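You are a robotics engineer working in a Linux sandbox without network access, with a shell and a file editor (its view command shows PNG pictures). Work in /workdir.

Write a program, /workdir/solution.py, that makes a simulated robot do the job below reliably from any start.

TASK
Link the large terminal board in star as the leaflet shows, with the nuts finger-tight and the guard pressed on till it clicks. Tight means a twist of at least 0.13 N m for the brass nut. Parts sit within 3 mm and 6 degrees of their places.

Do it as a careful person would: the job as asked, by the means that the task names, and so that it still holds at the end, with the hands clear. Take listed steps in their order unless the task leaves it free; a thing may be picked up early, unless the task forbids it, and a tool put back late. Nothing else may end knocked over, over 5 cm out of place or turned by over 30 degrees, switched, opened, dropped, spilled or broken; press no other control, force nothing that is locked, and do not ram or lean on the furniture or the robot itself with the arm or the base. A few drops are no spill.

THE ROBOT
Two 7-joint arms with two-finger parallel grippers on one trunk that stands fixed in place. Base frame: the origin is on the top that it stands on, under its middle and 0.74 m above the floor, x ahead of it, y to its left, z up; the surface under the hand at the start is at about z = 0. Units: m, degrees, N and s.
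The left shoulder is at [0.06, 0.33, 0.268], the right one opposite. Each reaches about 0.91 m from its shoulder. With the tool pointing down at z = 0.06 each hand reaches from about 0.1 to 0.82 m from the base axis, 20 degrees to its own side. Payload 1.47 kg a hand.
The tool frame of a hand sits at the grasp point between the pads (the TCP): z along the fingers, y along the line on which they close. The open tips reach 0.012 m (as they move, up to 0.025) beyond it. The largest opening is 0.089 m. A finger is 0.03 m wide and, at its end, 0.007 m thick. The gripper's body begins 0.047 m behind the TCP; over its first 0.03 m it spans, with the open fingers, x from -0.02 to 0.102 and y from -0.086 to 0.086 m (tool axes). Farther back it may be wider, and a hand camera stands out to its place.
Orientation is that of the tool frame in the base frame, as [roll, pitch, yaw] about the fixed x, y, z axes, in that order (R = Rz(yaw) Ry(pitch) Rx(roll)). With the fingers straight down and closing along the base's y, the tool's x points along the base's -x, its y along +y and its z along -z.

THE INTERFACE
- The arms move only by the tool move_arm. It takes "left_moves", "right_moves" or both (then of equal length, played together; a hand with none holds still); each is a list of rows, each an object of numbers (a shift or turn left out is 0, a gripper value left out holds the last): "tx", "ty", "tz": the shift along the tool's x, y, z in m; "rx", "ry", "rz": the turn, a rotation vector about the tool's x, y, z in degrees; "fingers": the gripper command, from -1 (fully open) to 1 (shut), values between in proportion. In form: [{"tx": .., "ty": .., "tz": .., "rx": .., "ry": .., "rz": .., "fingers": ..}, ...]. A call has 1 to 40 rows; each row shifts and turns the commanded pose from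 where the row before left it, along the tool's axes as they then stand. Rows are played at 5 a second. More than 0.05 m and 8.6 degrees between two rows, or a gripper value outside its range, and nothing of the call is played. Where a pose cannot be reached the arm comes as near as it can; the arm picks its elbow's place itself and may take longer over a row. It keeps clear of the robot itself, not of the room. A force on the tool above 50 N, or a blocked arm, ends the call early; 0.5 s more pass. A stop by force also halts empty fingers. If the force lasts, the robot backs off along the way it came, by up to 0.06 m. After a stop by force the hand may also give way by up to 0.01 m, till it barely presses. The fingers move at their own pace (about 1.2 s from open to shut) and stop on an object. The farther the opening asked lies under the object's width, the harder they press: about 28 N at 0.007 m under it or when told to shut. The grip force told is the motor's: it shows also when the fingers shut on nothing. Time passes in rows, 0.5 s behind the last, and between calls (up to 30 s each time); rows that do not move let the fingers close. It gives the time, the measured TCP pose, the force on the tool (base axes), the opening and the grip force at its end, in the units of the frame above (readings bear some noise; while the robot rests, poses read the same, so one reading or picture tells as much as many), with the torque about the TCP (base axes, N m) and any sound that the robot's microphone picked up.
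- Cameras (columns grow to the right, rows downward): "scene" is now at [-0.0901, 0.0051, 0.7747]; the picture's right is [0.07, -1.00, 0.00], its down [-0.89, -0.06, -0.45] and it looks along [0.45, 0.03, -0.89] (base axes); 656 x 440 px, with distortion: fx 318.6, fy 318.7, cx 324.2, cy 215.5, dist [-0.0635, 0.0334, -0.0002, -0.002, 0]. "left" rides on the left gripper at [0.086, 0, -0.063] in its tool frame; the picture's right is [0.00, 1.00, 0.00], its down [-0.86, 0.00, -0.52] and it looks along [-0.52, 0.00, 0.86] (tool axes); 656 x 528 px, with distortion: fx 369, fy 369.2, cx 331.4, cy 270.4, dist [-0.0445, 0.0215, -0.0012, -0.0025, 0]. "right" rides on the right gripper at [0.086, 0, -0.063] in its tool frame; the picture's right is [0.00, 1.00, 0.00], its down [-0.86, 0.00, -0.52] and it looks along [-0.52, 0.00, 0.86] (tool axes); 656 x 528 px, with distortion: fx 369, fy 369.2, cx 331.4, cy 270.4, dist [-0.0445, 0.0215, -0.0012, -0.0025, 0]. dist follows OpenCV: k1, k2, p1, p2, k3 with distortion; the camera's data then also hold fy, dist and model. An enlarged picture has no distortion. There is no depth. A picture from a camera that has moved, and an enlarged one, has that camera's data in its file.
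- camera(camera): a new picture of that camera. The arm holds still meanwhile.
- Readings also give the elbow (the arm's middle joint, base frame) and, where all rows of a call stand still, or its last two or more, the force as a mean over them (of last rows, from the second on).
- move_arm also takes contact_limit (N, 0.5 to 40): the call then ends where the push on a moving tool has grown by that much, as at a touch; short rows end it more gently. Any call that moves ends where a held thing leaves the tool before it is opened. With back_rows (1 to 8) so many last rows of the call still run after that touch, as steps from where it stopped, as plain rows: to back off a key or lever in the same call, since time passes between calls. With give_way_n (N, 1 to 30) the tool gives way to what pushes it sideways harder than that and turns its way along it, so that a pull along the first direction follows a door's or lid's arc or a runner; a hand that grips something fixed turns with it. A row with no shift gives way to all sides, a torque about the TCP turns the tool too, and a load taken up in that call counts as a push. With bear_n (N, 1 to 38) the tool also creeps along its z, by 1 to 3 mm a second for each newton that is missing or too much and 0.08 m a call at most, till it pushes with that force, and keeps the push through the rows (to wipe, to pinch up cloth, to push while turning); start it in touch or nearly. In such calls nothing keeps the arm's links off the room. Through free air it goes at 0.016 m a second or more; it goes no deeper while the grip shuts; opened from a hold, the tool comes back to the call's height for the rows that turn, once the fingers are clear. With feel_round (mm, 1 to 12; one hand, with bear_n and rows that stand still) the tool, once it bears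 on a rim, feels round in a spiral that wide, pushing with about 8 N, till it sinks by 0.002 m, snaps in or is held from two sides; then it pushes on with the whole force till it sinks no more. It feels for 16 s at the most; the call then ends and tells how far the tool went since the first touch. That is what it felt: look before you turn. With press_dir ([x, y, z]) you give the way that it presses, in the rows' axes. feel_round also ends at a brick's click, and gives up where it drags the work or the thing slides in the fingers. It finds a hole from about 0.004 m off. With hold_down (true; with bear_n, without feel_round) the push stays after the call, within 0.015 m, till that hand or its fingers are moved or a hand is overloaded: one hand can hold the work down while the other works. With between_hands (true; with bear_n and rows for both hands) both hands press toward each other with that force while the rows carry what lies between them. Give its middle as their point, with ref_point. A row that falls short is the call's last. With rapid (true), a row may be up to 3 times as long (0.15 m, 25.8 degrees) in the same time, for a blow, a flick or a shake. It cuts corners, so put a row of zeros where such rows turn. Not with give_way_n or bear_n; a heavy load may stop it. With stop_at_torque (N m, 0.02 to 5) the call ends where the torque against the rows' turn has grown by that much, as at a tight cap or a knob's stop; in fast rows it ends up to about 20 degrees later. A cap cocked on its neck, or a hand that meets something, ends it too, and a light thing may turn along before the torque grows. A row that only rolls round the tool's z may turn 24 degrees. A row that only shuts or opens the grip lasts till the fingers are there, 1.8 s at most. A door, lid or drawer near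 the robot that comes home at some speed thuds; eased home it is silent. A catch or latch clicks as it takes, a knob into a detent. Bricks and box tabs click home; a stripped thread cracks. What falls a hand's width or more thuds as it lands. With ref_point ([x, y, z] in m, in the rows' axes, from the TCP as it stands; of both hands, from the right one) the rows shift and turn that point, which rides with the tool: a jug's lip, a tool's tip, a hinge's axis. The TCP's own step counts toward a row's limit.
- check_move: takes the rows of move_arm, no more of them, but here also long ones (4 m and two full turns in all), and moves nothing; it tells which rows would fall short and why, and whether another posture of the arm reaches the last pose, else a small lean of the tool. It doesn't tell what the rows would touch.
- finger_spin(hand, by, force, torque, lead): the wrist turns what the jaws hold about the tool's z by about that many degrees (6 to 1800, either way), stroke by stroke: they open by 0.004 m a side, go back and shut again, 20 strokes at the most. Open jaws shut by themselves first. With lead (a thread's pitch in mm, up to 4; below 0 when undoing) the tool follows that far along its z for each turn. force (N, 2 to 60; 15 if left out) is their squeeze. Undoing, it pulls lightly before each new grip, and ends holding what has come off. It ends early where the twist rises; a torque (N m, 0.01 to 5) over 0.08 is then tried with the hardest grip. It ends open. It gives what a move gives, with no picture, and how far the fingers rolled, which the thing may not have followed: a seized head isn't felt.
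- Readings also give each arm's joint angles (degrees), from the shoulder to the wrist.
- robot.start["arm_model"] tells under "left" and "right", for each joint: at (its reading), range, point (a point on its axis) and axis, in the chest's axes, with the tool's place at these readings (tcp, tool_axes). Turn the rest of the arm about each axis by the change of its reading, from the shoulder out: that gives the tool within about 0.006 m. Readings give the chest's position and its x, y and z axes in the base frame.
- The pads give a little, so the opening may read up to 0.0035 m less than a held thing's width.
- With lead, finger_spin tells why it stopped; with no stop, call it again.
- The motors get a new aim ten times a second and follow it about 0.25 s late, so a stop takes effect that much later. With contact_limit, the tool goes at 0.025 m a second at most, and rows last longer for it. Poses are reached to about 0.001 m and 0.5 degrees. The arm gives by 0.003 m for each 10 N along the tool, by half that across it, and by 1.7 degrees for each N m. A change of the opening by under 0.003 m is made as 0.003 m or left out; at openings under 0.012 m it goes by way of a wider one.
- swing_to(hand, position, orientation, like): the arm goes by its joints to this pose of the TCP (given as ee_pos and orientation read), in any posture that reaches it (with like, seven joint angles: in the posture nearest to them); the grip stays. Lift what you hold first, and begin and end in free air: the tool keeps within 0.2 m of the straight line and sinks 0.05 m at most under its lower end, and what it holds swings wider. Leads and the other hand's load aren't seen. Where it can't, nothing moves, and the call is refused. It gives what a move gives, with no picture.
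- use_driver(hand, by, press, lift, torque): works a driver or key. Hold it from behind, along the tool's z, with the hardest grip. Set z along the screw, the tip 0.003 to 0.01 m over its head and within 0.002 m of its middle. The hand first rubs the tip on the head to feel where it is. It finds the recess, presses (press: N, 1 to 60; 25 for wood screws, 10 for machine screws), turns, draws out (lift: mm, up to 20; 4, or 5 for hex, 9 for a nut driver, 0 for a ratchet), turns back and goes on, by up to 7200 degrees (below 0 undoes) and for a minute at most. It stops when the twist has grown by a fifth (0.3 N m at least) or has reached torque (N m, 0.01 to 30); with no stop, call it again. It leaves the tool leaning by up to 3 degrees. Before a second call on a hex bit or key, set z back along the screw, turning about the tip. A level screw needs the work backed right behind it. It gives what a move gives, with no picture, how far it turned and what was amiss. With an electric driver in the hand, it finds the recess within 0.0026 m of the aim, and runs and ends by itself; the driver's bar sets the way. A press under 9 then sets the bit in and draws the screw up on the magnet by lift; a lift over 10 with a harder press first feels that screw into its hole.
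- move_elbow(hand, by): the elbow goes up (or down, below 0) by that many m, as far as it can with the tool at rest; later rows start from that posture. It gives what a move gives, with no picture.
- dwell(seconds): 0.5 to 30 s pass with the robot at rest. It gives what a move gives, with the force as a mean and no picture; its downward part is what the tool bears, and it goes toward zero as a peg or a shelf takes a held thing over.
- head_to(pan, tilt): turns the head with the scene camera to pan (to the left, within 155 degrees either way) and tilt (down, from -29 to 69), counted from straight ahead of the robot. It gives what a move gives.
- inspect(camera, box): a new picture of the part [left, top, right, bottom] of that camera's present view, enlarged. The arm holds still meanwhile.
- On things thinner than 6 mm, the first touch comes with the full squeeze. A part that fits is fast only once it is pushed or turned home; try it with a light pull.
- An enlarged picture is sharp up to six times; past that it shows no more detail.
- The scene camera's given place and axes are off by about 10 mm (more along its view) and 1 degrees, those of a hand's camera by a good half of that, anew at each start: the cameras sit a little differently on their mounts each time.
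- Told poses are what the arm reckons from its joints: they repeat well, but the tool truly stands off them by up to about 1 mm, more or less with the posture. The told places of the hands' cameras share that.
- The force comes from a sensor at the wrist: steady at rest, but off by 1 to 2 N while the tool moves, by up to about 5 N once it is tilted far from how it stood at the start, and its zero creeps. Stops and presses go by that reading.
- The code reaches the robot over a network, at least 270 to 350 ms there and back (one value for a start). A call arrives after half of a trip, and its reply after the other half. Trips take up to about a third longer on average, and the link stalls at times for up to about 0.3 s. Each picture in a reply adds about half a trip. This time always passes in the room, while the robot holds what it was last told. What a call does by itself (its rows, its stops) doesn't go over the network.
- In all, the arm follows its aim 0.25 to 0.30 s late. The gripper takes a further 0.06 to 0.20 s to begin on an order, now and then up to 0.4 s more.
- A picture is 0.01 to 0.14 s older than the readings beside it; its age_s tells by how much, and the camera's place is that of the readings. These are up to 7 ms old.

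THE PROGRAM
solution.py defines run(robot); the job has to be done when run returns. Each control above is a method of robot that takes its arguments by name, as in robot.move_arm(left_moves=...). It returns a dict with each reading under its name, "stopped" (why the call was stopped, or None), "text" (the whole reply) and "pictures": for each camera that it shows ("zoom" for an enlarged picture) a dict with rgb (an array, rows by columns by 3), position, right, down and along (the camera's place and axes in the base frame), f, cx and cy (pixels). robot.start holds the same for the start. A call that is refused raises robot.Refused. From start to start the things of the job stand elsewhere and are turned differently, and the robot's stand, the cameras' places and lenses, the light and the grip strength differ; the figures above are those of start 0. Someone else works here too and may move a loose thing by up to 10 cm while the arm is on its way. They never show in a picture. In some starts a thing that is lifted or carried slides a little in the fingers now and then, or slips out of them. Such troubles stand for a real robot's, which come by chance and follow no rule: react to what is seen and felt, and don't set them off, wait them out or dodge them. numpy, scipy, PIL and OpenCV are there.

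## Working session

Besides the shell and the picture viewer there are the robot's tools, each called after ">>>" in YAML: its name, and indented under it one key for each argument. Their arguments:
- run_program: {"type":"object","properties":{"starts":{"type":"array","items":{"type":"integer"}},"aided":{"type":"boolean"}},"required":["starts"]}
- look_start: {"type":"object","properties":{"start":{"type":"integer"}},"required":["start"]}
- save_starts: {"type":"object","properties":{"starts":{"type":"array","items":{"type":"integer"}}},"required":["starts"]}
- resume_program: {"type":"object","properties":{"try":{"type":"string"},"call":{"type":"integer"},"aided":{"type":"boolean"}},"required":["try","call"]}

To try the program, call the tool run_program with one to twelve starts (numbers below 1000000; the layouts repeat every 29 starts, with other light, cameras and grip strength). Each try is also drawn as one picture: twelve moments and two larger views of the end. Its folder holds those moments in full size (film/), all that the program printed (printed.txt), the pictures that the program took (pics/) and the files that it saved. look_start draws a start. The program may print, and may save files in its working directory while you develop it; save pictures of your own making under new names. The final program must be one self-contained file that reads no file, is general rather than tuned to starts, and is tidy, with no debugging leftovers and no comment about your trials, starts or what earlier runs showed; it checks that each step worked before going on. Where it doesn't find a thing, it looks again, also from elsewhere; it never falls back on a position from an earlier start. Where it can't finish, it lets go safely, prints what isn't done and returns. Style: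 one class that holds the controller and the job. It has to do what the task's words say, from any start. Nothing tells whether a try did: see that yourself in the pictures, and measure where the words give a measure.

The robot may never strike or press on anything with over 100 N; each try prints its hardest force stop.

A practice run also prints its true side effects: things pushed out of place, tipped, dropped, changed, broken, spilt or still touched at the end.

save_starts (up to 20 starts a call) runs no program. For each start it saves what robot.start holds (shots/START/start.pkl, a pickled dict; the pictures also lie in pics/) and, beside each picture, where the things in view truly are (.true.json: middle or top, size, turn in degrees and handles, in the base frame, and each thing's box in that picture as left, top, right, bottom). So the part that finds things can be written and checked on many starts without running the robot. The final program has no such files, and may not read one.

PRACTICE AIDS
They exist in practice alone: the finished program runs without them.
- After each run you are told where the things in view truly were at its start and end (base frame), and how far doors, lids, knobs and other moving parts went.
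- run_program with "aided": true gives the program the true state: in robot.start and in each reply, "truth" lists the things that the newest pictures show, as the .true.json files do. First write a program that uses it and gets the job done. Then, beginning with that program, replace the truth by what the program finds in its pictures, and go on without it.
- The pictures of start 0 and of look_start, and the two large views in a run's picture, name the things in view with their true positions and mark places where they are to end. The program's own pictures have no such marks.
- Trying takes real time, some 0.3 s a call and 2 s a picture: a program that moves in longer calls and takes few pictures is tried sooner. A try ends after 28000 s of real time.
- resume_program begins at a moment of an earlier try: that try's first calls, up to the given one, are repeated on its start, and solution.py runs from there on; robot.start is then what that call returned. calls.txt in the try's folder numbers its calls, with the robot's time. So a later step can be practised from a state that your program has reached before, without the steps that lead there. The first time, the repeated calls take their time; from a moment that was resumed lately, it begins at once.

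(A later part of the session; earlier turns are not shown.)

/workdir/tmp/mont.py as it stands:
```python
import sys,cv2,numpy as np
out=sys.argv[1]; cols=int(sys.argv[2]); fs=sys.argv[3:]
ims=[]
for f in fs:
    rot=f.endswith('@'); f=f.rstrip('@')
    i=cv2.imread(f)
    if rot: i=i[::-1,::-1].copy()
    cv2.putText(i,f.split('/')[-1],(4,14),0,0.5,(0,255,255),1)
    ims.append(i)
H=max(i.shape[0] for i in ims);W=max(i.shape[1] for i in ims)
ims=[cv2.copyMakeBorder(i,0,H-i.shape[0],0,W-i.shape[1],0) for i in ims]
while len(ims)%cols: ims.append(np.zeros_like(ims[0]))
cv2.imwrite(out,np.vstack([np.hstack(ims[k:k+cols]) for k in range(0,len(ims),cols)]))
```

```bash
cd /workdir && cat src/40_job.py
```

```text
    # ------------------------------------------------------ knowing the bench

    @staticmethod
    def bounds(kind):
        return np.outer(PARTS[kind]["size"], (-0.5, 0.5)).ravel()

    def solids(self, without=None):
        """All that is known to stand on the bench, as boxes with their frames."""
        parts = [*self.loose, *((kind, self.board @ place) for kind, place in self.fitted)]
        return ([(self.board, box) for box in BOARD_SOLIDS] + self.furniture
                + [(pose, box) for kind, pose in self.stands for box in PARTS[kind]["stand"]]
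                + [(pose, self.bounds(kind)) for kind, pose in parts if pose is not without])

    def find_furniture(self):
        """Finds the board and the leaflet with the scene camera, turning the head if need be."""
        for turn in (None, (0, 58), (-20, 58), (20, 58)):
            if turn:
                self.call("head_to", pan=turn[0], tilt=turn[1])
            view = self.look("scene")
            self.board = self.find_board(view)
            if self.board is not None:
                self.furniture = [(self.pose(self.board[0, 3]), box) for box in BACK_WALL]
                leaflet = self.find_leaflet(view)
                if leaflet is not None:
                    self.furniture.append((leaflet, LEAFLET_SHEET))
                    return
        raise RuntimeError("the board or the leaflet is not to be seen")

    def hover_over_board(self, x, y, z, twist):
        place = self.board @ self.pose(x, y)
        stops = self.route(self.side, self.around(self.side, *self.polar(self.side, place), z, twist), min(z, TRAVEL_HEIGHT))
        return stops is not None and not self.move(self.side, *stops)

    def calibrate(self):
        """Looks at the board's marks from several sides to fix the board and the seat of the hand's camera."""
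        sign, views = SIDES[self.side], []
        for x, y, z, twist in ((0, 0, 165, -100), (0, 0, 165, 0), (0, 0, 165, 100), (-25, 40, 125, 40),
                               (25, -20, 140, -50), (0, 20, 190, 60)):
            if self.hover_over_board(x, y * sign, z, twist * sign):
                views.append(self.look(self.side))
            if len(views) >= 4:
                start = self.board, self.mount_error[self.side]
                for turn in (0, 180):
                    self.board, self.mount_error[self.side] = start[0] @ self.pose(yaw=turn), start[1]
                    if self.fit_views(views):
                        return
                self.board, self.mount_error[self.side] = start
        raise RuntimeError(f"the {self.side} hand's camera does not make out the board's marks")

    def fit_views(self, views):
        spread, sightings = ((15, 15, 1e-3, 3), (6, 6, 6, 0.8, 0.8, 0.8)), []
        for view in views:
            sightings.append((view, *self.sight_marks(view, self.board, 30)))
            self.adjust(sightings, *spread)
        sightings = [(view, *self.sight_marks(view, self.board, 2)) for view in views]
        return sum(len(places) for _, places, _ in sightings) >= 22 and self.adjust(sightings, *spread) < 0.6

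    def fix_board(self, view):
        """Corrects the board's pose for the arm's present posture."""
        sighting = (view, *self.sight_marks(view, self.board, 3))
        if len(sighting[1]) >= 2:
            self.adjust([sighting], (1, 1, 0.5, 0.3))

    def notice(self, view, kind, near=None):
        """Enters the parts of a kind that a view shows; with a point, only the part nearest to it. Gives their poses."""
        others = [(pose, self.bounds(other) * 1.15) for other, pose in self.loose if other != kind]
        board = [(self.board, box) for box in BOARD_SOLIDS[1:]] + [(self.board @ p, self.bounds(k)) for k, p in self.fitted]
        points = self.spot(view, kind, board + others + self.furniture[-1:])
        wanted = sum(step[0] == kind for step in STEPS) - sum(done == kind for done, _ in self.fitted)
        points, found = points[:wanted + 3], []
        if near is not None:
            points = [near] + sorted(points, key=lambda point: np.linalg.norm(point - near))
        size = PARTS[kind]["size"]
        for point in points:
            if len(found) < (wanted if near is None else 1) and all(self.box_distance(point, p, self.bounds(kind)) > 6 for p in found):
                quality, pose = self.match(self.enlarge(view, point, 0.9 * max(size) + 4), kind, point)
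                if quality > 0.4:
                    found.append(pose)
                    self.forget(kind, pose, 14 + size[1] / 4)
                    self.loose.append((kind, pose))
                    if "stand" in PARTS[kind] and pose[2, 3] > size[2] / 2 + 3:
                        self.stands = [s for s in self.stands if np.linalg.norm((s[1] - pose)[:3, 3]) > 28] + [(kind, pose)]
        return found

    def forget(self, kind, pose, within=0.01):
        self.loose = [part for part in self.loose if part[0] != kind or np.linalg.norm((part[1] - pose)[:3, 3]) > within]

    def survey(self):
        """Lists the loose parts anew with the scene camera."""
        self.use(None)
        view = self.look("scene")
        close = self.enlarge(view, self.board[:3, 3], 100)
        self.adjust([(close, *self.sight_marks(close, self.board, 30))], (1e-3,) * 4, (6, 6, 10, 0.7, 0.7, 0.7))
        self.loose = []
        for kind in ("guard", "link", "barrier", "nut"):
            self.notice(view, kind)

    def search(self, kind):
        """Looks for a part from more and more places, pausing after each look."""
        yield
        self.survey()
        yield
        for side, twist in itertools.product(SIDES, (0, 60, 120, -60, -120)):
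            self.use(side)
            if self.hover_over_board(-60, 0, 280, twist):
                self.notice(self.look(side), kind)
                yield

    def find(self, kind):
        """The pose of a loose part; of several, the one nearest to the board."""
        for _ in self.search(kind):
            poses = [pose for other, pose in self.loose if other == kind]
            if poses:
                return min(poses, key=lambda pose: np.linalg.norm((pose - self.board)[:2, 3]))
        raise RuntimeError(f"no {kind} is to be seen")

    # ------------------------------------------------------------ taking a part

    def grasps(self, kind, part):
        """Hand poses that take a part by its faces, each with a cost; the best first."""
        side, spec, out = self.side, PARTS[kind], []
        length, width, height = spec["size"]
        solids = self.solids(without=part)
        for yaw, lean, shift in itertools.product(range(0, 360, spec["period"]), LEANS, spec["shifts"]):
            tip = max(spec["tip"], 0.7 - part[2, 3]) + 15 * abs(np.sin(np.radians(lean)))
            grasp = part @ self.pose(yaw=yaw) @ self.pose(shift, 0, tip, 0, lean) @ self.pose(z=TIP)
            face = self.box_points((-length / 2, length / 2, 0, 0, -height / 2, height / 2), 1.5)
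            pad = self.apply(np.linalg.inv(grasp) @ part @ self.pose(yaw=yaw), face * ((0.5 if kind == "nut" else 1), 1, 1))
            touch = ((np.abs(pad[:, 0]) < 15) & (pad[:, 2] > -TIP)).sum()
            twist = self.twist(side, grasp)
            wrist = self.polar(side, grasp @ self.pose(z=250))[0]
            if touch and abs(twist) < 155 and wrist > 165:
                turn = abs(twist - self.twist(side, self.hand(side)))
                out.append([abs(lean) + abs(shift) / 3 + abs(twist) / 25 + turn / 25 + 1.5 * max(0, 195 - wrist), touch, grasp])
        most = max((touch for _, touch, _ in out), default=1)
        for entry in out:
            fingers, body = self.clearance([entry[2], self.raised(entry[2], 70)], width + 12, solids)
            entry[0] += 30 * (1 - entry[1] / most) + 6 * max(0, 8 - fingers) + 4 * max(0, 20 - body)
        return [(cost, grasp) for cost, touch, grasp in sorted(out, key=lambda entry: entry[0]) if touch > 0.3 * most]

    def plan_grasp(self, kind, part, loyalty):
        """Chooses a hand and a grasp; gives the grasp, and the way to a pose above it and aside, to look from."""
        sides = sorted(SIDES, key=lambda side: self.polar(side, part)[0] - loyalty * (side == self.side))
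        for ceiling, side in itertools.product((110, np.inf), sides):
            self.use(side)
            for cost, grasp in self.grasps(kind, part)[:25]:
                above = self.raised(grasp, 75)
                aside = max((above @ self.pose(y=y) for y in (-20, 20)), key=lambda pose: self.polar(side, pose)[0])
                stops = cost < ceiling and self.route(side, aside, onward=[above, grasp])
                if stops:
                    return grasp, stops
        raise RuntimeError(f"the {kind} is out of reach")

    def holding(self, kind):
        return -2.5 < self.gap(self.side) - PARTS[kind]["size"][1] < 1.2

    def lift(self, kind, part):
        """Lifts the part that was just taken, first drawing it away from the arm's foot if it lies close to that."""
        hand = self.hand(self.side)
        outward = self.apply(part, self.box_points(self.bounds(kind), 10))[:, :2] - self.shoulder[self.side]
        nearest = min(outward, key=np.linalg.norm)
        away = self.pose(*nearest * max(0, 88 / np.linalg.norm(nearest) - 1))
        self.move(self.side, self.raised(hand, 2), away @ self.raised(hand, 4), away @ self.raised(hand, 22), contact_limit=20)

    def pick(self, kind):
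        """Takes a part and lifts it; gives its pose in the hand."""
        width, seen = PARTS[kind]["size"][1], None
        for _ in range(14):
            part = self.find(kind) if seen is None else seen
            grasp, stops = self.plan_grasp(kind, part, 150 if seen is None else 1000)
            side, off = self.side, self.coords(np.linalg.inv(self.hand(self.side)) @ stops[-1])
            if seen is None or np.linalg.norm(off[:3]) > 30 or np.linalg.norm(off[3:]) > 14:
                self.move(side, *stops, gap=FULL_GAP)
                self.forget(kind, part)
                seen = next(iter(self.notice(self.look(side), kind, part[:3, 3])), None)
                continue
            seen = None
            self.move(side, self.raised(grasp, 75), gap=width + 12)
            if not self.lower(side, grasp, 14, 8):
                hold = np.linalg.inv(self.hand(side)) @ part
                hold = max((hold @ self.pose(yaw=yaw) for yaw in range(0, 360, PARTS[kind]["period"])), key=lambda h: h[1, 1])
                self.set_gap(side, width - 10)
                if self.holding(kind):
                    self.forget(kind, part)
                    self.lift(kind, part)
                    return hold
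                self.set_gap(side, width + 12)
            self.move(side, self.raised(grasp, 75))
        raise RuntimeError(f"the {kind} could not be picked up")

    # ----------------------------------------------------------- fitting a part

    def carry(self, kind, hold, seat):
        """Brings the held part over its seat. Gives the seat, turned to suit the hand; None if the part is lost."""
        side, spec = self.side, PARTS[kind]
        seats = [seat @ self.pose(yaw=yaw) for yaw in range(0, 360, spec["period"])]
        hang = -self.apply(hold, self.box_points(self.bounds(kind)))[:, 2].min()
        for seat in sorted(seats, key=lambda s: abs(self.twist(side, self.board @ s @ np.linalg.inv(hold)))):
            goal = self.board @ seat @ np.linalg.inv(hold)
            height = max(hang + 105, TRAVEL_HEIGHT)
            over = self.raised(goal, height - goal[2, 3])
            stops = self.clearance([goal], FULL_GAP, self.solids())[1] > 5 and self.route(side, over, height, [goal])
            if stops:
                if not self.move(side, *stops):
                    self.move(side, self.raised(goal, spec["entry"] + 16), contact_limit=5)
                return seat if self.holding(kind) else None
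        raise RuntimeError(f"the {kind}'s place is out of reach")

    def find_hold(self, view, kind, hold):
        """The part's pose in the hand as the hand's camera shows it; it may have slid or tipped between the pads."""
        hand = self.hand(self.side)
        between = self.coords(hold)
        expected = hand @ self.pose(between[0], 0, between[2], 0, between[4])
        view = self.enlarge(view, expected[:3, 3], 0.5 * max(PARTS[kind]["size"]) + 10)
        step = 0.5
        axes = (np.arange(-4, 4.1, step), [-0.6, 0, 0.6], np.arange(-14, 3, step), [0], np.arange(-9, 10, 1.5), [0])
        fits = [self.refine(view, kind, start, False, (3, 0.7, 5, 0.5, 4, 0.5), step)
                for start in [expected, *self.scan(view, kind, expected, False, axes, step)]]
        share, pose = max(fits, key=lambda fit: fit[0])
        x, _, z, _, pitch, _ = self.coords(np.linalg.inv(hand) @ (pose if share > 0.35 else expected))
        return self.pose(x, 0, z, 0, pitch)

    def insert(self, kind, hold, seat):
        """Lowers the held part onto its seat; tells whether it got there."""
        side, spec = self.side, PARTS[kind]
        for _ in range(4):
            view = self.look(side)
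            self.fix_board(view)
            hold = self.find_hold(view, kind, hold)
            goal = self.board @ seat @ np.linalg.inv(hold)
            self.lower(side, self.raised(goal, -2), spec["entry"] + 2, spec["push"])
            if self.holding(kind) and self.hand(side)[2, 3] - goal[2, 3] > 3:
                down = (self.hand(side) @ TOOL_TO_HAND)[2, :3] * -1
                self.play(side, [{}] * 10, bear_n=14, feel_round=3, press_dir=list(down))
            if not self.holding(kind):
                return False
            if self.hand(side)[2, 3] - goal[2, 3] <= 3:
                return True
            self.move(side, self.raised(goal, spec["entry"] + 16))
        return False

    def let_go(self, kind):
        self.set_gap(self.side, PARTS[kind]["size"][1] + 9)

    def upright(self, place, period):
        """The upright hand pose with the fingertips at a place on the board that needs the least twist."""
        poses = [self.board @ place @ self.pose(z=TIP, yaw=yaw) for yaw in range(0, 360, period)]
        return min(poses, key=lambda pose: abs(self.twist(self.side, pose)))

    def screw_down(self, seat):
        """Runs the nut down its stud until it is tight; tells whether it got tight at the foot of the thread."""
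        side = self.side
        place = self.pose(*seat[:3, 3] - (0, 0, 2), yaw=self.coords(seat)[3])
        grip = self.upright(place, 60)
        if np.linalg.norm(self.coords(np.linalg.inv(self.hand(side)) @ grip)[3:]) > 5:
            self.rise(side, grip[2, 3] + 16)
            self.move(side, self.raised(grip, 16))
        self.move(side, grip, contact_limit=5)
        turned = 0.0
        while turned < 1.5 * 360 * THREAD_LENGTH / THREAD_PITCH:
            self.call("finger_spin", hand=side, by=1080, lead=THREAD_PITCH, torque=TIGHT)
            turned += float(re.search(r"fingers rolled: (-?[\d.]+)", self.reading["text"]).group(1))
            if "twist" in self.reading["text"] and self.reading["stopped"]:
                break
        return abs(turned / 360 * THREAD_PITCH - THREAD_LENGTH) < 2

    def press_home(self, kind, seat, force):
        """Presses on a part's top with the shut fingers; gives how far it then stands above its place."""
        side = self.side
        top = self.upright(seat @ self.pose(z=PARTS[kind]["size"][2] / 2 + np.interp(0, *TIP_REACH) - TIP), 180)
        self.rise(side, top[2, 3] + 25)
        self.move(side, self.raised(top, 25), gap=0)
        self.set_gap(side, 0)
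        self.lower(side, self.raised(top, -3), 4, 3)
        if kind == "guard" or self.hand(side)[2, 3] - top[2, 3] > 1.2:
            self.play(side, [{}] * 10, bear_n=force)
            self.move(side, self.raised(self.hand(side), 12))
            self.lower(side, self.raised(top, -3), 4, 3)
        return self.hand(side)[2, 3] - top[2, 3]

    def sits(self, kind, place):
        view = self.look(self.side)
        self.fix_board(view)
        pose = self.board @ place
        view = self.enlarge(view, pose[:3, 3], 0.9 * max(PARTS[kind]["size"]) + 4)
        axes = ([0], [0], np.arange(-3, 20, 0.5), range(0, 60, 5) if kind == "nut" else [0], [0], [0])
        share, found = max((self.refine(view, kind, start, True, (0.5, 0.5, 2, 3, 1, 1), 0.5)
                            for start in self.scan(view, kind, pose, True, axes, 0.5)), key=lambda fit: fit[0])
        return share, np.linalg.inv(pose) @ found

    def fit(self, kind, place):
        for _ in range(4):
            hold = self.pick(kind)
            seat = self.carry(kind, hold, self.raised(place, THREAD_LENGTH * (kind == "nut")))
            if seat is not None and self.insert(kind, hold, seat):
                self.let_go(kind)
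                if kind == "nut":
                    result = self.screw_down(seat)
                elif kind != "link":
                    result = self.press_home(kind, seat, 30 if kind == "guard" else 15)
                self.rise(self.side)
                self.move(self.side, self.hand(self.side), gap=FULL_GAP)
                self.sits(kind, place)
                self.fitted.append((kind, place))
                return
            if self.holding(kind):
                raise RuntimeError("stuck")
            print("lost", kind, self.coords(self.hand(self.side)))
            self.rise(self.side, 200)
            self.look(self.side)
            self.survey()
        raise RuntimeError(f"the {kind} could not be fitted")

    def run(self):
        try:
            for side in SIDES:
                self.park(side)
            self.find_furniture()
            for side in SIDES:
                self.use(side)
                self.calibrate()
            for kind, place in STEPS:
                self.fit(kind, self.pose(*place))
            self.use(None)
        except (RuntimeError, self.robot.Refused) as trouble:
            print(f"Stopped: {trouble}. Not done:", ", ".join(kind for kind, _ in STEPS[len(self.fitted):]))
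```

```bash
cd /workdir && cat src/90_dev.py src/91_quick.py; cat tmp/lg.py; cat tmp/off.py; ls runs | tail -50
```

```text
# ---------------------------------------------------------------- development wrapper
import pickle, traceback, time as _time
np.set_printoptions(precision=1, suppress=True, linewidth=250)
KIND = {'star link': 'link', 'brass nut': 'nut', 'phase barrier': 'barrier', 'finger guard': 'guard'}
LOG = open('log.txt', 'w')
def log(*a): print(*a, file=LOG, flush=True)
class Spy:
    def __init__(s, robot):
        s.r = robot; s.start = robot.start; s.Refused = robot.Refused; s.n = 0; s.truth = robot.start.get('truth') or []; s.job = None; s.t = 0; s.npic = 0
    def __getattr__(s, name):
        def f(**k):
            r = getattr(s.r, name)(**k); s.n += 1
            if r.get('truth'): s.truth = r['truth']
            if name == 'camera' and k['camera'] == 'scene': s.scene_truth = r.get('truth') or []
            if name in ('camera', 'inspect'):
                log(f'  #{s.n} {name} {k}'); return r
            if name == 'check_move':
                if 'every row' not in r['text']: log(f'  #{s.n} check: no')
                return r
            side = k.get('hand') or ('left' if 'left_moves' in k else 'right')
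            kk = {a: (len(b) if a.endswith('moves') else b) for a, b in k.items() if a not in ('position', 'orientation', 'like', 'hand', 'press_dir')}
            j = s.job; j.reading = r; s.t = r['time']
            extra = [l[:170] for l in r['text'].split('\n') if not re.match(r'(time|left_|right_|chest|head pan|truth|left joints|right joints)', l) and l.strip()]
            log(f'  #{s.n} t{r["time"]:.0f} {name} {side[0]} {list(kk.values())[:1]} {dict(list(kk.items())[1:]) or ""}', j.coords(j.hand(side)), 'F', j.force(side), 'g%.1f' % j.gap(side), extra or '')
            return r
        return f
def true_err(job, kind, pose):
    T = [t for t in job.robot.truth if KIND.get(t['name']) == kind]
    if not T: return ''
    t = min(T, key=lambda t: np.linalg.norm(np.array(t['centre']) * 1000 - pose[:3, 3])); c = job.coords(pose)
    return f"err {c[:3] - np.array(t['centre']) * 1000} yaw {job.wrap(c[3] - t['yaw'] - 90 * (kind == 'barrier'), PARTS[kind]['period']):.1f} tilt {t['tilt']}"
def short(job, v):
    if isinstance(v, np.ndarray): return str(job.coords(v)) if v.shape == (4, 4) else str(v)
    if isinstance(v, dict): return v.get('camera', '{}')
    if isinstance(v, (list, tuple)): return '[' + ', '.join(short(job, x) for x in v[:4]) + ']'
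    if isinstance(v, float): return '%.2f' % v
    return str(v)
def trace(name, enter=False):
    old = getattr(StarLinker, name, None)
    if old is None: return
    def f(job, *a, **k):
        if enter: log(f'> {name}', *[short(job, x) for x in a])
        t = _time.process_time(); r = old(job, *a, **k); more = ''
        if name == 'match': more = true_err(job, a[1], r[1])
        if name == 'find_hold':
            more = 'was ' + short(job, a[2]) + ' ' + true_err(job, a[1], job.hand(job.side) @ r)
            pickle.dump(dict(n=job.robot.n, view={**a[0], 'rgb': np.uint8(a[0]['rgb']), 'features': None}, kind=a[1], hold=a[2], hand=job.hand(job.side), mount=job.mount_error, truth=job.robot.truth, board=job.board, found=r), open(f'hold_{job.robot.n}.pkl', 'wb'))
        if name in ('fix_board', 'calibrate', 'find_furniture'): more = 'board ' + short(job, job.board) + ' mount ' + (short(job, job.mount_error[job.side]) if job.side else '')
        if name == 'survey': more = 'mount ' + short(job, job.mount_error['scene']) + ' TRUTH ' + str([(KIND[t['name']], t['centre'], t['yaw'], t['tilt']) for t in job.robot.scene_truth if t['name'] in KIND])
        if name == 'fit': more = str([(KIND[t['name']], t['centre'], t['yaw'], t['tilt']) for t in job.robot.truth if KIND.get(t['name']) == a[0]])
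        log(f'< {name}', *([] if enter else [short(job, x) for x in a if isinstance(x, str)]), '=', short(job, r[0] if name == 'plan_grasp' else r), more, '(%.1fs)' % (_time.process_time() - t))
        return r
    setattr(StarLinker, name, f)
for n in ('fit', 'pick', 'carry', 'insert', 'screw_down', 'press_home', 'survey'): trace(n, True)
for n in ('match', 'find_hold', 'fix_board', 'calibrate', 'find_furniture', 'plan_grasp', 'sits', 'fit_views'): trace(n)
def run(robot):
    spy = Spy(robot); job = spy.job = StarLinker(spy)
    try: job.run()
    except Exception: print(traceback.format_exc()[-700:]); log(traceback.format_exc())
    print('t', spy.t, 'calls', spy.n, job.heard)
StarLinker.screw_down = lambda job, seat: True
_survey = StarLinker.survey
def _fit(job, kind, place):
    hold = job.pick(kind); t0 = job.robot.t
    seat = job.carry(kind, hold, job.raised(place, THREAD_LENGTH * (kind == "nut")))
    ok = seat is not None and job.insert(kind, hold, seat if kind != 'guard' else job.raised(seat, 3))
    if ok or job.holding(kind):
        if not ok: print('stuck', kind)
        job.let_go(kind); job.rise(job.side)
    else:
        h = job.coords(np.linalg.inv(job.board) @ job.hand(job.side))[:3]; job.rise(job.side, 200); job.look(job.side); job.survey()
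        print('lost', kind, 'hand', h, [(np.array(t['centre']) * 1000 - job.board[:3, 3], t['tilt']) for t in job.robot.scene_truth if KIND.get(t['name']) == kind])
        job.loose = [p for p in job.loose if p[0] != kind or kind == 'nut' or p[1][2, 3] > 25]
    job.fitted.append((kind, place))
StarLinker.fit = _fit; trace('fit', True)
import sys,re
# usage: lg.py run pattern [n lines] [occurrence]
L=open(f'/workdir/runs/{sys.argv[1]}/log.txt').read().split('\n')
idx=[i for i,l in enumerate(L) if re.search(sys.argv[2],l)]
n=int(sys.argv[3]) if len(sys.argv)>3 else 30; k=int(sys.argv[4]) if len(sys.argv)>4 else 0
out=[];no=0
for l in L[idx[k]:]:
    if 'check: no' in l: no+=1; continue
    if no: out.append(f'  (no x{no})'); no=0
    if 'inspect {' in l: continue
    l=re.sub(r'stopped in row \d+ \(\w+ hand\): the force on the tool changed.*','TOUCH',l); l=re.sub(r'; the commanded pose.*','',l); l=re.sub(r'\s+',' ',l).replace('move_arm ','').replace("'contact_limit': ",'').replace("camera {'camera': ","pic ")
    out.append(l[:260])
print('\n'.join(out[:n]))
import sys,pickle,cv2,time,numpy as np
sys.path.insert(0,'/workdir'); import build
np.set_printoptions(precision=2,suppress=True,linewidth=200)
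src=build.expand('00_head')+build.expand('01_const')+'class V:\n'+''.join(build.expand(n) for n in ('10_geom','20_motion','30_vision'))
exec(compile(src,'/tmp/vis.py','exec')); open('/tmp/vis.py','w').write(src)
class Q: gl=60.5;gw=15.5;gh=15.5;cz=5;cx=5;lr=11;lh=5.5;nr=8.4;ni=6.5;nc=9.8;nz=4;nb=4
class R:
    def camera(s,camera): return {'pictures':{camera:s.pic}}
    def inspect(s,camera,box): return {'pictures':{'zoom':s.pic}}
def make():
    v=V(); v.robot=R(); v.mount_error={c:np.eye(4) for c in('scene','left','right')}; v.marks=v.make_marks(); v.shapes=v.make_shapes(); return v
def view(v,pic,cam): v.robot.pic=pic; return v.look(cam)
def mont(ims,cols,out,w=656,h=528):
    ims=[cv2.resize(np.uint8(np.clip(i,0,255))[:,:,::-1],(w,h),interpolation=cv2.INTER_AREA) for i in ims]
    while len(ims)%cols: ims.append(np.zeros_like(ims[0]))
    cv2.imwrite(out,np.vstack([np.hstack(ims[i:i+cols]) for i in range(0,len(ims),cols)]))
def overlay(v,vw,kind,pose,pad=0.75,rest=True,txt=''):
    P,_=v.edge_points(vw,kind,pose,rest); uv=v.project(vw,v.apply(pose,P)); c=(uv.max(0)+uv.min(0))/2; h=int(np.ptp(uv,axis=0).max()*pad)+4
    k=160/h; M=np.array([[k,0,160-k*c[0]],[0,k,160-k*c[1]]]); im=cv2.warpAffine(vw['rgb'],M,(320,320),flags=cv2.INTER_CUBIC).clip(0,255).astype(np.uint8)
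    for p in uv@M[:,:2].T+M[:,2]: cv2.circle(im,(int(round(p[0])),int(round(p[1]))),1,(255,0,255),-1)
    cv2.putText(im,txt,(3,14),0,.45,(255,255,0),1); return im
KIND={'star link':'link','brass nut':'nut','phase barrier':'barrier','finger guard':'guard'}
002_start1
004_start1
005_start1
006_start1
007_start1
008_start1
009_start1
010_start9
011_start10
011_start16
011_start21
011_start27
011_start4
011_start9
012_start1
013_start13
013_start14
013_start16
013_start2
013_start22
013_start25
013_start27
013_start28
013_start8
013_start9
014_start10
014_start13
014_start3
014_start31
014_start37
014_start38
014_start4
014_start5
014_start56
014_start57
014_start6
014_start7
```

View /workdir/start0/pics/000_scene.png

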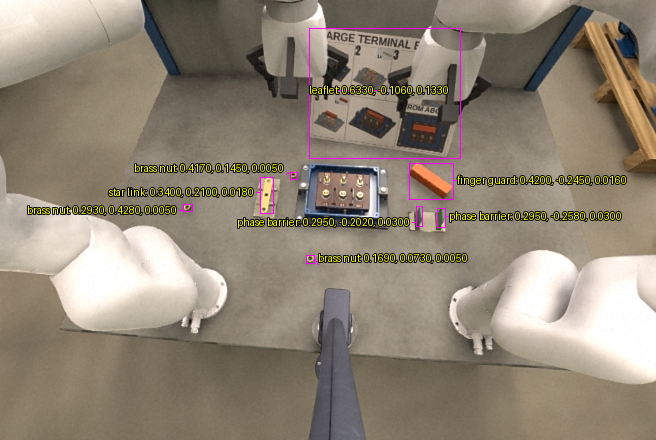

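View /workdir/runs/012_start1/film.png

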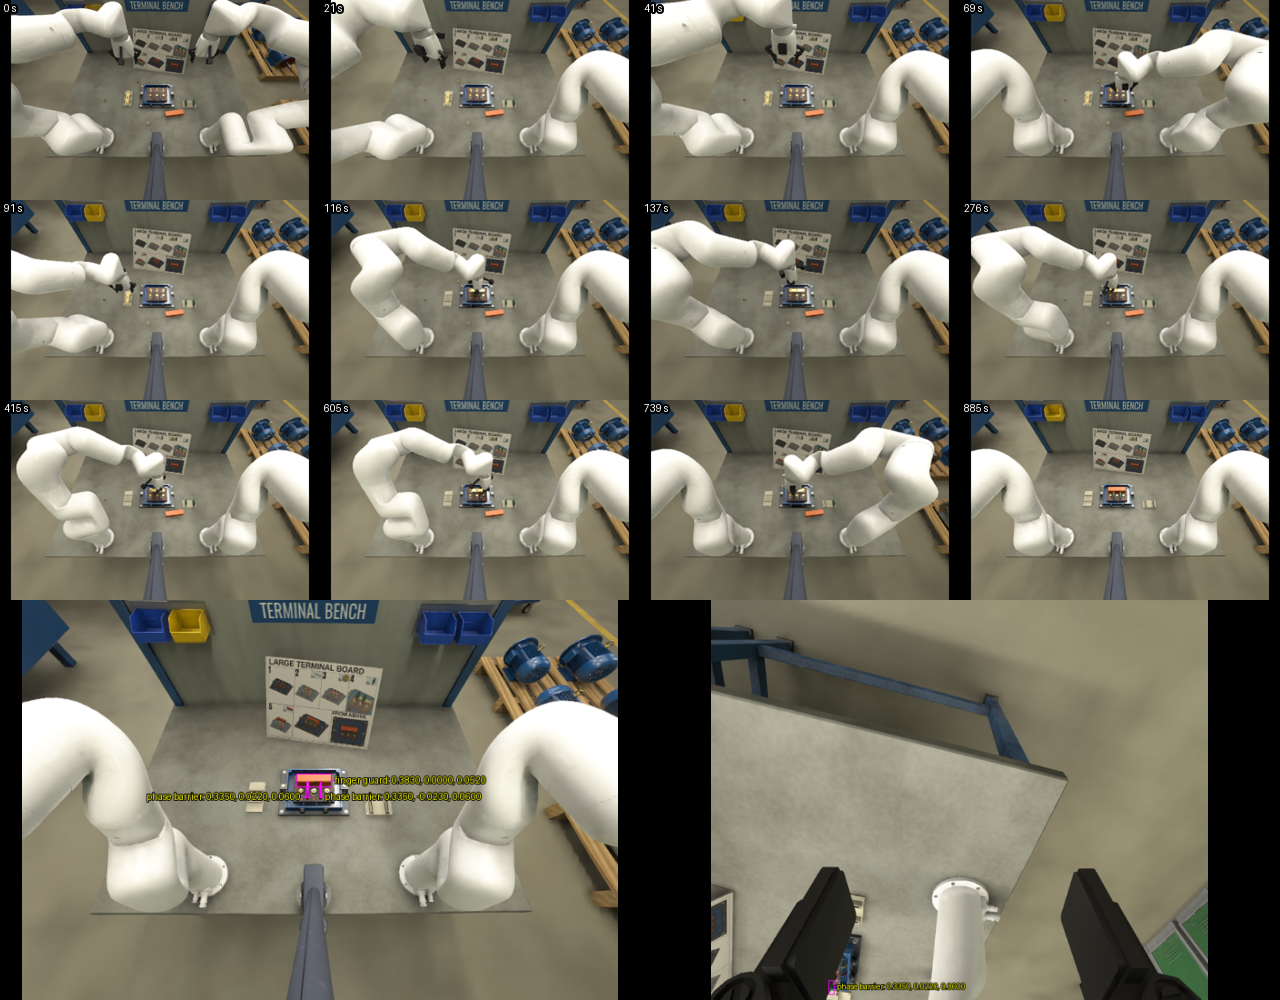

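```bash
cd /workdir && ls runs/014_start13 runs/014_start13/pics | head -80; cat tmp/lay.py; python3 tmp/lay.py 2>&1 | head -70
```

```text
runs/014_start13:
calls.txt
film
film.png
hold_67.pkl
log.txt
pics
printed.txt
solution.py

runs/014_start13/pics:
000_left.json
000_left.png
000_right.json
000_right.png
000_scene.json
000_scene.png
009_scene.json
009_scene.png
016_left.json
016_left.png
020_left.json
020_left.png
024_left.json
024_left.png
028_left.json
028_left.png
039_right.json
039_right.png
043_right.json
043_right.png
047_right.json
047_right.png
051_right.json
051_right.png
056_scene.json
056_scene.png
057_zoom.json
057_zoom.png
058_zoom.json
058_zoom.png
059_zoom.json
059_zoom.png
060_zoom.json
060_zoom.png
061_zoom.json
061_zoom.png
062_zoom.json
062_zoom.png
063_zoom.json
063_zoom.png
064_zoom.json
064_zoom.png
066_zoom.json
066_zoom.png
067_zoom.json
067_zoom.png
068_zoom.json
068_zoom.png
075_left.json
075_left.png
087_left.json
087_left.png
096_left.json
096_left.png
097_zoom.json
097_zoom.png
106_left.json
106_left.png
107_zoom.json
107_zoom.png
116_left.json
116_left.png
117_zoom.json
117_zoom.png
126_left.json
126_left.png
127_zoom.json
127_zoom.png
136_left.json
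LAY= [(0, 'star link', 0.34, 0.21, 0.0), (0, 'phase barrier', 0.295, -0.202, -90.0), (0, 'phase barrier', 0.295, -0.258, -90.0), (0, 'brass nut', 0.169, 0.073, -92.0), (0, 'brass nut', 0.417, 0.145, 162.0), (0, 'brass nut', 0.293, 0.428, 112.0), (0, 'finger guard', 0.42, -0.245, 51.0), (1, 'star link', 0.34, 0.21, 0.0), (1, 'phase barrier', 0.295, -0.202, -90.0), (1, 'phase barrier', 0.295, -0.258, -90.0), (1, 'brass nut', 0.328, 0.378, -171.0), (1, 'brass nut', 0.154, 0.057, 142.0), (1, 'brass nut', 0.489, 0.15, -111.0), (1, 'finger guard', 0.219, -0.117, -82.0), (2, 'star link', 0.24, 0.11, 0.0), (2, 'phase barrier', 0.195, -0.302, -90.0), (2, 'phase barrier', 0.195, -0.358, -90.0), (2, 'brass nut', 0.062, -0.057, 81.0), (2, 'brass nut', 0.174, 0.051, 59.0), (2, 'brass nut', 0.429, -0.019, 13.0), (2, 'finger guard', 0.376, -0.329, -10.0), (3, 'star link', 0.29, 0.11, 0.0), (3, 'phase barrier', 0.245, -0.302, -90.0), (3, 'phase barrier', 0.245, -0.358, -90.0), (3, 'brass nut', 0.265, 0.196, 107.0), (3, 'brass nut', 0.341, 0.301, 31.0), (3, 'brass nut', 0.214, 0.162, 124.0), (3, 'finger guard', 0.225, -0.445, -13.0), (4, 'star link', 0.34, 0.11, 0.0), (4, 'phase barrier', 0.295, -0.302, -90.0), (4, 'phase barrier', 0.295, -0.358, -90.0), (4, 'brass nut', 0.371, 0.182, 174.0), (4, 'brass nut', 0.241, -0.031, -27.0), (4, 'brass nut', 0.489, -0.022, -68.0), (4, 'finger guard', 0.393, -0.305, 55.0), (5, 'star link', 0.34, 0.21, 0.0), (5, 'phase barrier', 0.295, -0.202, -90.0), (5, 'phase barrier', 0.295, -0.258, -90.0), (5, 'brass nut', 0.228, 0.2, 95.0), (5, 'brass nut', 0.278, 0.306, -11.0), (5, 'brass nut', 0.185, 0.109, 152.0), (5, 'finger guard', 0.133, -0.112, 174.0), (6, 'star link', 0.24, 0.11, 0.0), (6, 'phase barrier', 0.195, -0.302, -90.0), (6, 'phase barrier', 0.195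, -0.358, -90.0), (6, 'brass nut', 0.188, 0.05, -31.0), (6, 'brass nut', 0.42, -0.011, -6.0), (6, 'brass nut', 0.082, 0.058, 110.0), (6, 'finger guard', 0.425, -0.249, 56.0), (7, 'star link', 0.34, 0.16, 0.0), (7, 'phase barrier', 0.295, -0.252, -90.0), (7, 'phase barrier', 0.295, -0.308, -90.0), (7, 'brass nut', 0.365, 0.326, -147.0), (7, 'brass nut', 0.412, 0.383, 9.0), (7, 'brass nut', 0.332, 0.103, -103.0), (7, 'finger guard', 0.322, -0.386, 153.0), (8, 'star link', 0.34, 0.162, 1.0), (8, 'phase barrier', 0.295, -0.252, -90.0), (8, 'phase barrier', 0.295, -0.308, -90.0), (8, 'brass nut', 0.233, 0.039, 88.0), (8, 'brass nut', 0.344, 0.287, -90.0), (8, 'brass nut', 0.202, -0.038, 117.0), (8, 'finger guard', 0.176, -0.279, -175.0), (9, 'star link', 0.19, 0.21, 0.0), (9, 'phase barrier', 0.145, -0.202, -90.0), (9, 'phase barrier', 0.145, -0.258, -90.0), (9, 'brass nut', 0.294, 0.277, -85.0), (9, 'brass nut', 0.322, 0.164, 100.0), (9, 'brass nut', 0.204, 0.318, 70.0), (9, 'finger guard', 0.039, -0.151, -152.0), (10, 'star link', 0.29, 0.21, 0.0), (10, 'phase barrier', 0.245, -0.202, -90.0), (10, 'phase barrier', 0.245, -0.258, -90.0), (10, 'brass nut', 0.385, 0.193, -134.0), (10, 'brass nut', 0.203, 0.234, 72.0), (10, 'brass nut', 0.317, 0.158, -78.0), (10, 'finger guard', 0.131, -0.021, -146.0), (11, 'star link', 0.29, 0.16, 0.0), (11, 'phase barrier', 0.245, -0.252, -90.0), (11, 'phase barrier', 0.245, -0.308, -90.0), (11, 'brass nut', 0.139, -0.015, -87.0), (11, 'brass nut', 0.14, 0.108, -10.0), (11, 'brass nut', 0.348, 0.343, 104.0), (11, 'finger guard', 0.446, -0.043, -76.0), (12, 'star link', 0.29, 0.16, 0.0), (12, 'phase barrier', 0.245, -0.252, -90.0), (12, 'phase barrier', 0.245, -0.308, -90.0), (12, 'brass nut', 0.17, -0.119, -112.0), (12, 'brass nut', 0.302, 0.113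, -120.0), (12, 'brass nut', 0.43, 0.022, 41.0), (12, 'finger guard', 0.339, -0.359, -173.0), (13, 'star link', 0.19, 0.26, 0.0), (13, 'phase barrier', 0.145, -0.152, -90.0), (13, 'phase barrier', 0.145, -0.208, -90.0), (13, 'brass nut', 0.24, 0.184, 65.0), (13, 'brass nut', 0.149, 0.184, 62.0), (13, 'finger guard', 0.362, -0.178, 0.0), (14, 'star link', 0.34, 0.26, 0.0), (14, 'phase barrier', 0.295, -0.152, -90.0), (14, 'phase barrier', 0.295, -0.208, -90.0), (14, 'brass nut', 0.495, 0.41, 31.0), (14, 'brass nut', 0.464, 0.187, -36.0), (14, 'brass nut', 0.334, 0.399, 9.0), (14, 'finger guard', 0.53, 0.005, 19.0), (15, 'star link', 0.34, 0.11, 0.0), (15, 'phase barrier', 0.295, -0.302, -90.0), (15, 'phase barrier', 0.295, -0.358, -90.0), (15, 'brass nut', 0.301, 0.194, 39.0), (15, 'brass nut', 0.467, 0.058, 46.0), (15, 'brass nut', 0.38, 0.198, 130.0), (15, 'finger guard', 0.519, -0.425, -178.0), (16, 'star link', 0.34, 0.06, 0.0), (16, 'phase barrier', 0.295, -0.352, -90.0), (16, 'phase barrier', 0.295, -0.408, -90.0), (16, 'brass nut', 0.302, 0.114, -166.0), (16, 'brass nut', 0.188, 0.09, -164.0), (16, 'brass nut', 0.483, -0.117, 30.0), (16, 'finger guard', 0.452, -0.361, -167.0), (17, 'star link', 0.34, 0.26, 0.0), (17, 'phase barrier', 0.295, -0.152, -90.0), (17, 'phase barrier', 0.295, -0.208, -90.0), (17, 'brass nut', 0.183, 0.055, -43.0), (17, 'brass nut', 0.252, 0.249, -70.0), (17, 'brass nut', 0.388, 0.323, 96.0), (17, 'finger guard', 0.41, -0.152, 45.0), (18, 'star link', 0.34, 0.11, 0.0), (18, 'phase barrier', 0.295, -0.302, -90.0), (18, 'phase barrier', 0.295, -0.358, -90.0), (18, 'brass nut', 0.427, 0.217, -45.0), (18, 'brass nut', 0.208, -0.022, 152.0), (18, 'brass nut', 0.486, 0.036, -94.0), (18, 'finger guard', 0.472, -0.396, -99.0), (19, 'star link', 0.34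, 0.21, 0.0), (19, 'phase barrier', 0.295, -0.202, -90.0), (19, 'phase barrier', 0.295, -0.258, -90.0), (19, 'brass nut', 0.437, 0.18, 36.0), (19, 'brass nut', 0.45, 0.279, -75.0), (19, 'brass nut', 0.228, 0.036, -96.0), (19, 'finger guard', 0.104, -0.053, 64.0), (20, 'star link', 0.24, 0.16, 0.0), (20, 'phase barrier', 0.195, -0.252, -90.0), (20, 'phase barrier', 0.195, -0.308, -90.0), (20, 'brass nut', 0.354, 0.139, -48.0), (20, 'brass nut', 0.281, 0.212, 165.0), (20, 'brass nut', 0.209, 0.114, -42.0), (20, 'finger guard', 0.344, -0.334, 157.0), (21, 'star link', 0.24, 0.11, 0.0), (21, 'phase barrier', 0.195, -0.302, -90.0), (21, 'phase barrier', 0.195, -0.358, -90.0), (21, 'brass nut', 0.128, 0.01, -172.0), (21, 'brass nut', 0.355, 0.165, 118.0), (21, 'brass nut', 0.262, 0.065, 128.0), (21, 'finger guard', 0.388, -0.322, 31.0), (22, 'star link', 0.34, 0.06, 0.0), (22, 'phase barrier', 0.295, -0.352, -90.0), (22, 'phase barrier', 0.295, -0.408, -90.0), (22, 'brass nut', 0.263, 0.128, 150.0), (22, 'brass nut', 0.346, 0.112, 128.0), (22, 'brass nut', 0.174, -0.07, 4.0), (22, 'finger guard', 0.357, -0.52, -6.0), (23, 'star link', 0.29, 0.16, 0.0), (23, 'phase barrier', 0.245, -0.252, -90.0), (23, 'phase barrier', 0.245, -0.308, -90.0), (23, 'brass nut', 0.533, 0.055, -170.0), (23, 'brass nut', 0.488, 0.064, -73.0), (23, 'brass nut', 0.297, 0.291, 101.0), (23, 'finger guard', 0.145, -0.175, -60.0), (24, 'star link', 0.24, 0.16, 0.0), (24, 'phase barrier', 0.195, -0.252, -90.0), (24, 'phase barrier', 0.195, -0.308, -90.0), (24, 'brass nut', 0.374, 0.092, 63.0), (24, 'brass nut', 0.251, 0.268, -178.0), (24, 'brass nut', 0.154, 0.117, -17.0), (24, 'finger guard', 0.081, -0.115, 140.0), (25, 'star link', 0.34, 0.21, 0.0), (25, 'phase barrier', 0.295, -0.202, -90.0), (25, 'phase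 barrier', 0.295, -0.258, -90.0), (25, 'brass nut', 0.208, 0.212, 115.0), (25, 'brass nut', 0.145, 0.263, -146.0), (25, 'brass nut', 0.485, 0.283, -96.0), (25, 'finger guard', 0.144, -0.09, -17.0), (26, 'star link', 0.34, 0.21, 0.0), (26, 'phase barrier', 0.295, -0.202, -90.0), (26, 'phase barrier', 0.295, -0.258, -90.0), (26, 'brass nut', 0.194, 0.213, -70.0), (26, 'brass nut', 0.221, 0.062, 103.0), (26, 'brass nut', 0.538, 0.051, -78.0), (26, 'finger guard', 0.41, -0.288, -137.0), (27, 'star link', 0.29, 0.16, 0.0), (27, 'phase barrier', 0.245, -0.252, -90.0), (27, 'phase barrier', 0.245, -0.308, -90.0), (27, 'brass nut', 0.43, 0.124, 21.0), (27, 'brass nut', 0.217, 0.258, -9.0), (27, 'finger guard', 0.296, -0.195, -177.0), (28, 'star link', 0.19, 0.21, 0.0), (28, 'phase barrier', 0.145, -0.202, -90.0), (28, 'phase barrier', 0.145, -0.258, -90.0), (28, 'brass nut', 0.269, 0.141, -132.0), (28, 'brass nut', 0.195, 0.143, 90.0), (28, 'brass nut', 0.232, 0.264, -104.0), (28, 'finger guard', 0.297, -0.279, -154.0)]
```

```bash
cd /workdir && python3 tmp/lg.py 014_start13 '> pick nut' 45 0 | cut -c1-230; python3 tmp/mont.py tmp/m.png 2 runs/014_start13/pics/096_left.png runs/014_start13/pics/097_zoom.png runs/014_start13/pics/056_scene.png runs/014_start13/pics/057_zoom.png
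```

```text
> pick nut
< plan_grasp nut = [ 240.8 184.7 27. -174.6 0. 0. ] (0.5s)
 #73 t169 l [16] [ 242.1 165.5 102.6 -174.5 0.1 -0.6] F [-0.5 0.6 0.2] g88.8 
 #74 pic 'left'}
< match nut = [0.92, [239.8 185. 5. 5.1 0. 0. ]] err [-0.2 1. 0. ] yaw 0.1 tilt 0 (0.2s)
< plan_grasp nut = [ 239.8 185. 27. -174.9 0. 0. ] (0.4s)
 #77 t173 l [1] [ 239.9 184.4 101.4 -174.9 -0.1 0.3] F [-0.3 0.1 0.2] g29.3 
 #78 t177 l [3] {8} [ 240.1 185.3 47.7 -174.9 -0.2 -0.2] F [-0.3 0.3 0.1] g29.3 
 #79 t179 l [4] {8} [ 239.6 184.4 34.5 -175.1 0.1 0.3] F [-1.9 0.9 2.9] g29.3 ["TOUCH
 #80 t180 l [2] [ 240.1 185.7 102. -174.8 0.2 -0.1] F [-0.4 0.4 0.1] g29.3 
< plan_grasp nut = [ 239.8 185. 27. -174.9 0. 0. ] (0.4s)
 #82 t183 l [5] [ 241.1 164.4 102.2 -174.8 -0.3 -0.1] F [-0.5 0.3 0.2] g88.8 
 #83 pic 'left'}
< match nut = [0.91, [239.8 184.8 5. 5. 0. 0. ]] err [-0.2 0.8 0. ] yaw -0.0 tilt 0 (0.2s)
< plan_grasp nut = [ 239.8 184.8 27. -175. 0. 0. ] (0.4s)
 #86 t187 l [1] [ 240. 184.5 101.2 -174.9 0.2 0.1] F [-0.5 0.2 0.2] g29.6 
 #87 t190 l [3] {8} [ 240.3 185.2 47.6 -174.9 0.2 0.1] F [-0.6 0.6 0.3] g29.6 
 #88 t192 l [4] {8} [ 240.2 184.6 35. -175. -0.3 -0.2] F [-0.3 0.3 0.4] g29.6 ["TOUCH
 #89 t193 l [2] [ 238.9 185.8 101.4 -175.4 0.3 0.2] F [-0.3 0. 0.1] g29.6 
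< plan_grasp nut = [ 239.8 184.8 27. -175. 0. 0. ] (0.4s)
 #91 t196 l [5] [ 241.7 164. 102.5 -174.7 -0.3 -0.2] F [-0.5 0.1 0.3] g88.8 
 #92 pic 'left'}
< match nut = [0.91, [239.8 184.9 5. 5.1 0. 0. ]] err [-0.2 0.9 0. ] yaw 0.1 tilt 0 (0.2s)
< plan_grasp nut = [ 239.8 184.9 27. -174.9 0. 0. ] (0.4s)
 #95 t200 l [1] [ 239.7 184.3 101.5 -175. 0. 0.1] F [-0.7 0.3 0. ] g29.3 
 #96 t203 l [3] {8} [ 240.2 185.7 47. -175.1 0. 0. ] F [-0.3 0.1 0.1] g29.3 
 #97 t205 l [4] {8} [ 239.8 185.2 34.7 -175. 0. 0.1] F [-1.1 0. 1.9] g29.3 ["TOUCH
 #98 t206 l [2] [ 240.2 184.6 102.5 -174.6 0.1 -0. ] F [-0.3 0.1 0.2] g29.3 
< plan_grasp nut = [ 239.8 184.9 27. -174.9 0. 0. ] (0.4s)
 #100 t209 l [5] [ 241. 164.9 101.2 -175.2 -0.1 -0.3] F [-0.4 0.5 0.1] g88.8 
 #101 pic 'left'}
< match nut = [0.91, [239.9 184.7 5. 5.1 0. 0. ]] err [-0.1 0.7 0. ] yaw 0.1 tilt 0 (0.2s)
< plan_grasp nut = [ 239.9 184.7 27. -174.9 0. 0. ] (0.5s)
 #104 t213 l [1] [ 239.6 184. 101.5 -174.9 0. 0.2] F [-0.3 0.3 0.2] g28.9 
 #105 t216 l [3] {8} [ 240.1 185.3 47.6 -174.9 0. 0.2] F [-0.4 0.4 0.1] g28.9 
 #106 t218 l [4] {8} [ 240.6 184.5 34.8 -174.9 0. -0.3] F [-0.4 0.2 0.5] g28.9 ["TOUCH
 #107 t220 l [2] [ 238.8 185.6 101.7 -174.8 0.1 0.3] F [-0.3 0.1 0.3] g28.9 
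< plan_grasp nut = [ 239.9 184.7 27. -174.9 0. 0. ] (0.5s)
 #109 t222 l [5] [ 241.8 164.8 102.4 -174.9 -0.2 -0.2] F [-0.3 0.5 0.1] g88.4 
 #110 pic 'left'}
< match nut = [0.91, [239.8 185. 5. 5. 0. 0. ]] err [-0.2 1. -0. ] yaw -0.0 tilt 0 (0.2s)
< plan_grasp nut = [ 239.8 185. 27. -175. 0. 0. ] (0.4s)
 #113 t226 l [1] [ 240. 184.2 101.7 -174.9 0.2 0.1] F [-0.3 0.3 0.4] g28.9 
 #114 t230 l [3] {8} [ 239.6 184.9 46.8 -174.9 0. -0. ] F [-0.4 0.5 0.3] g28.9 
 #115 t232 l [4] {8} [ 240.5 185.2 34.7 -174.9 0. 0.1] F [-0.3 1.5 2. ] g28.9 ["TOUCH
```

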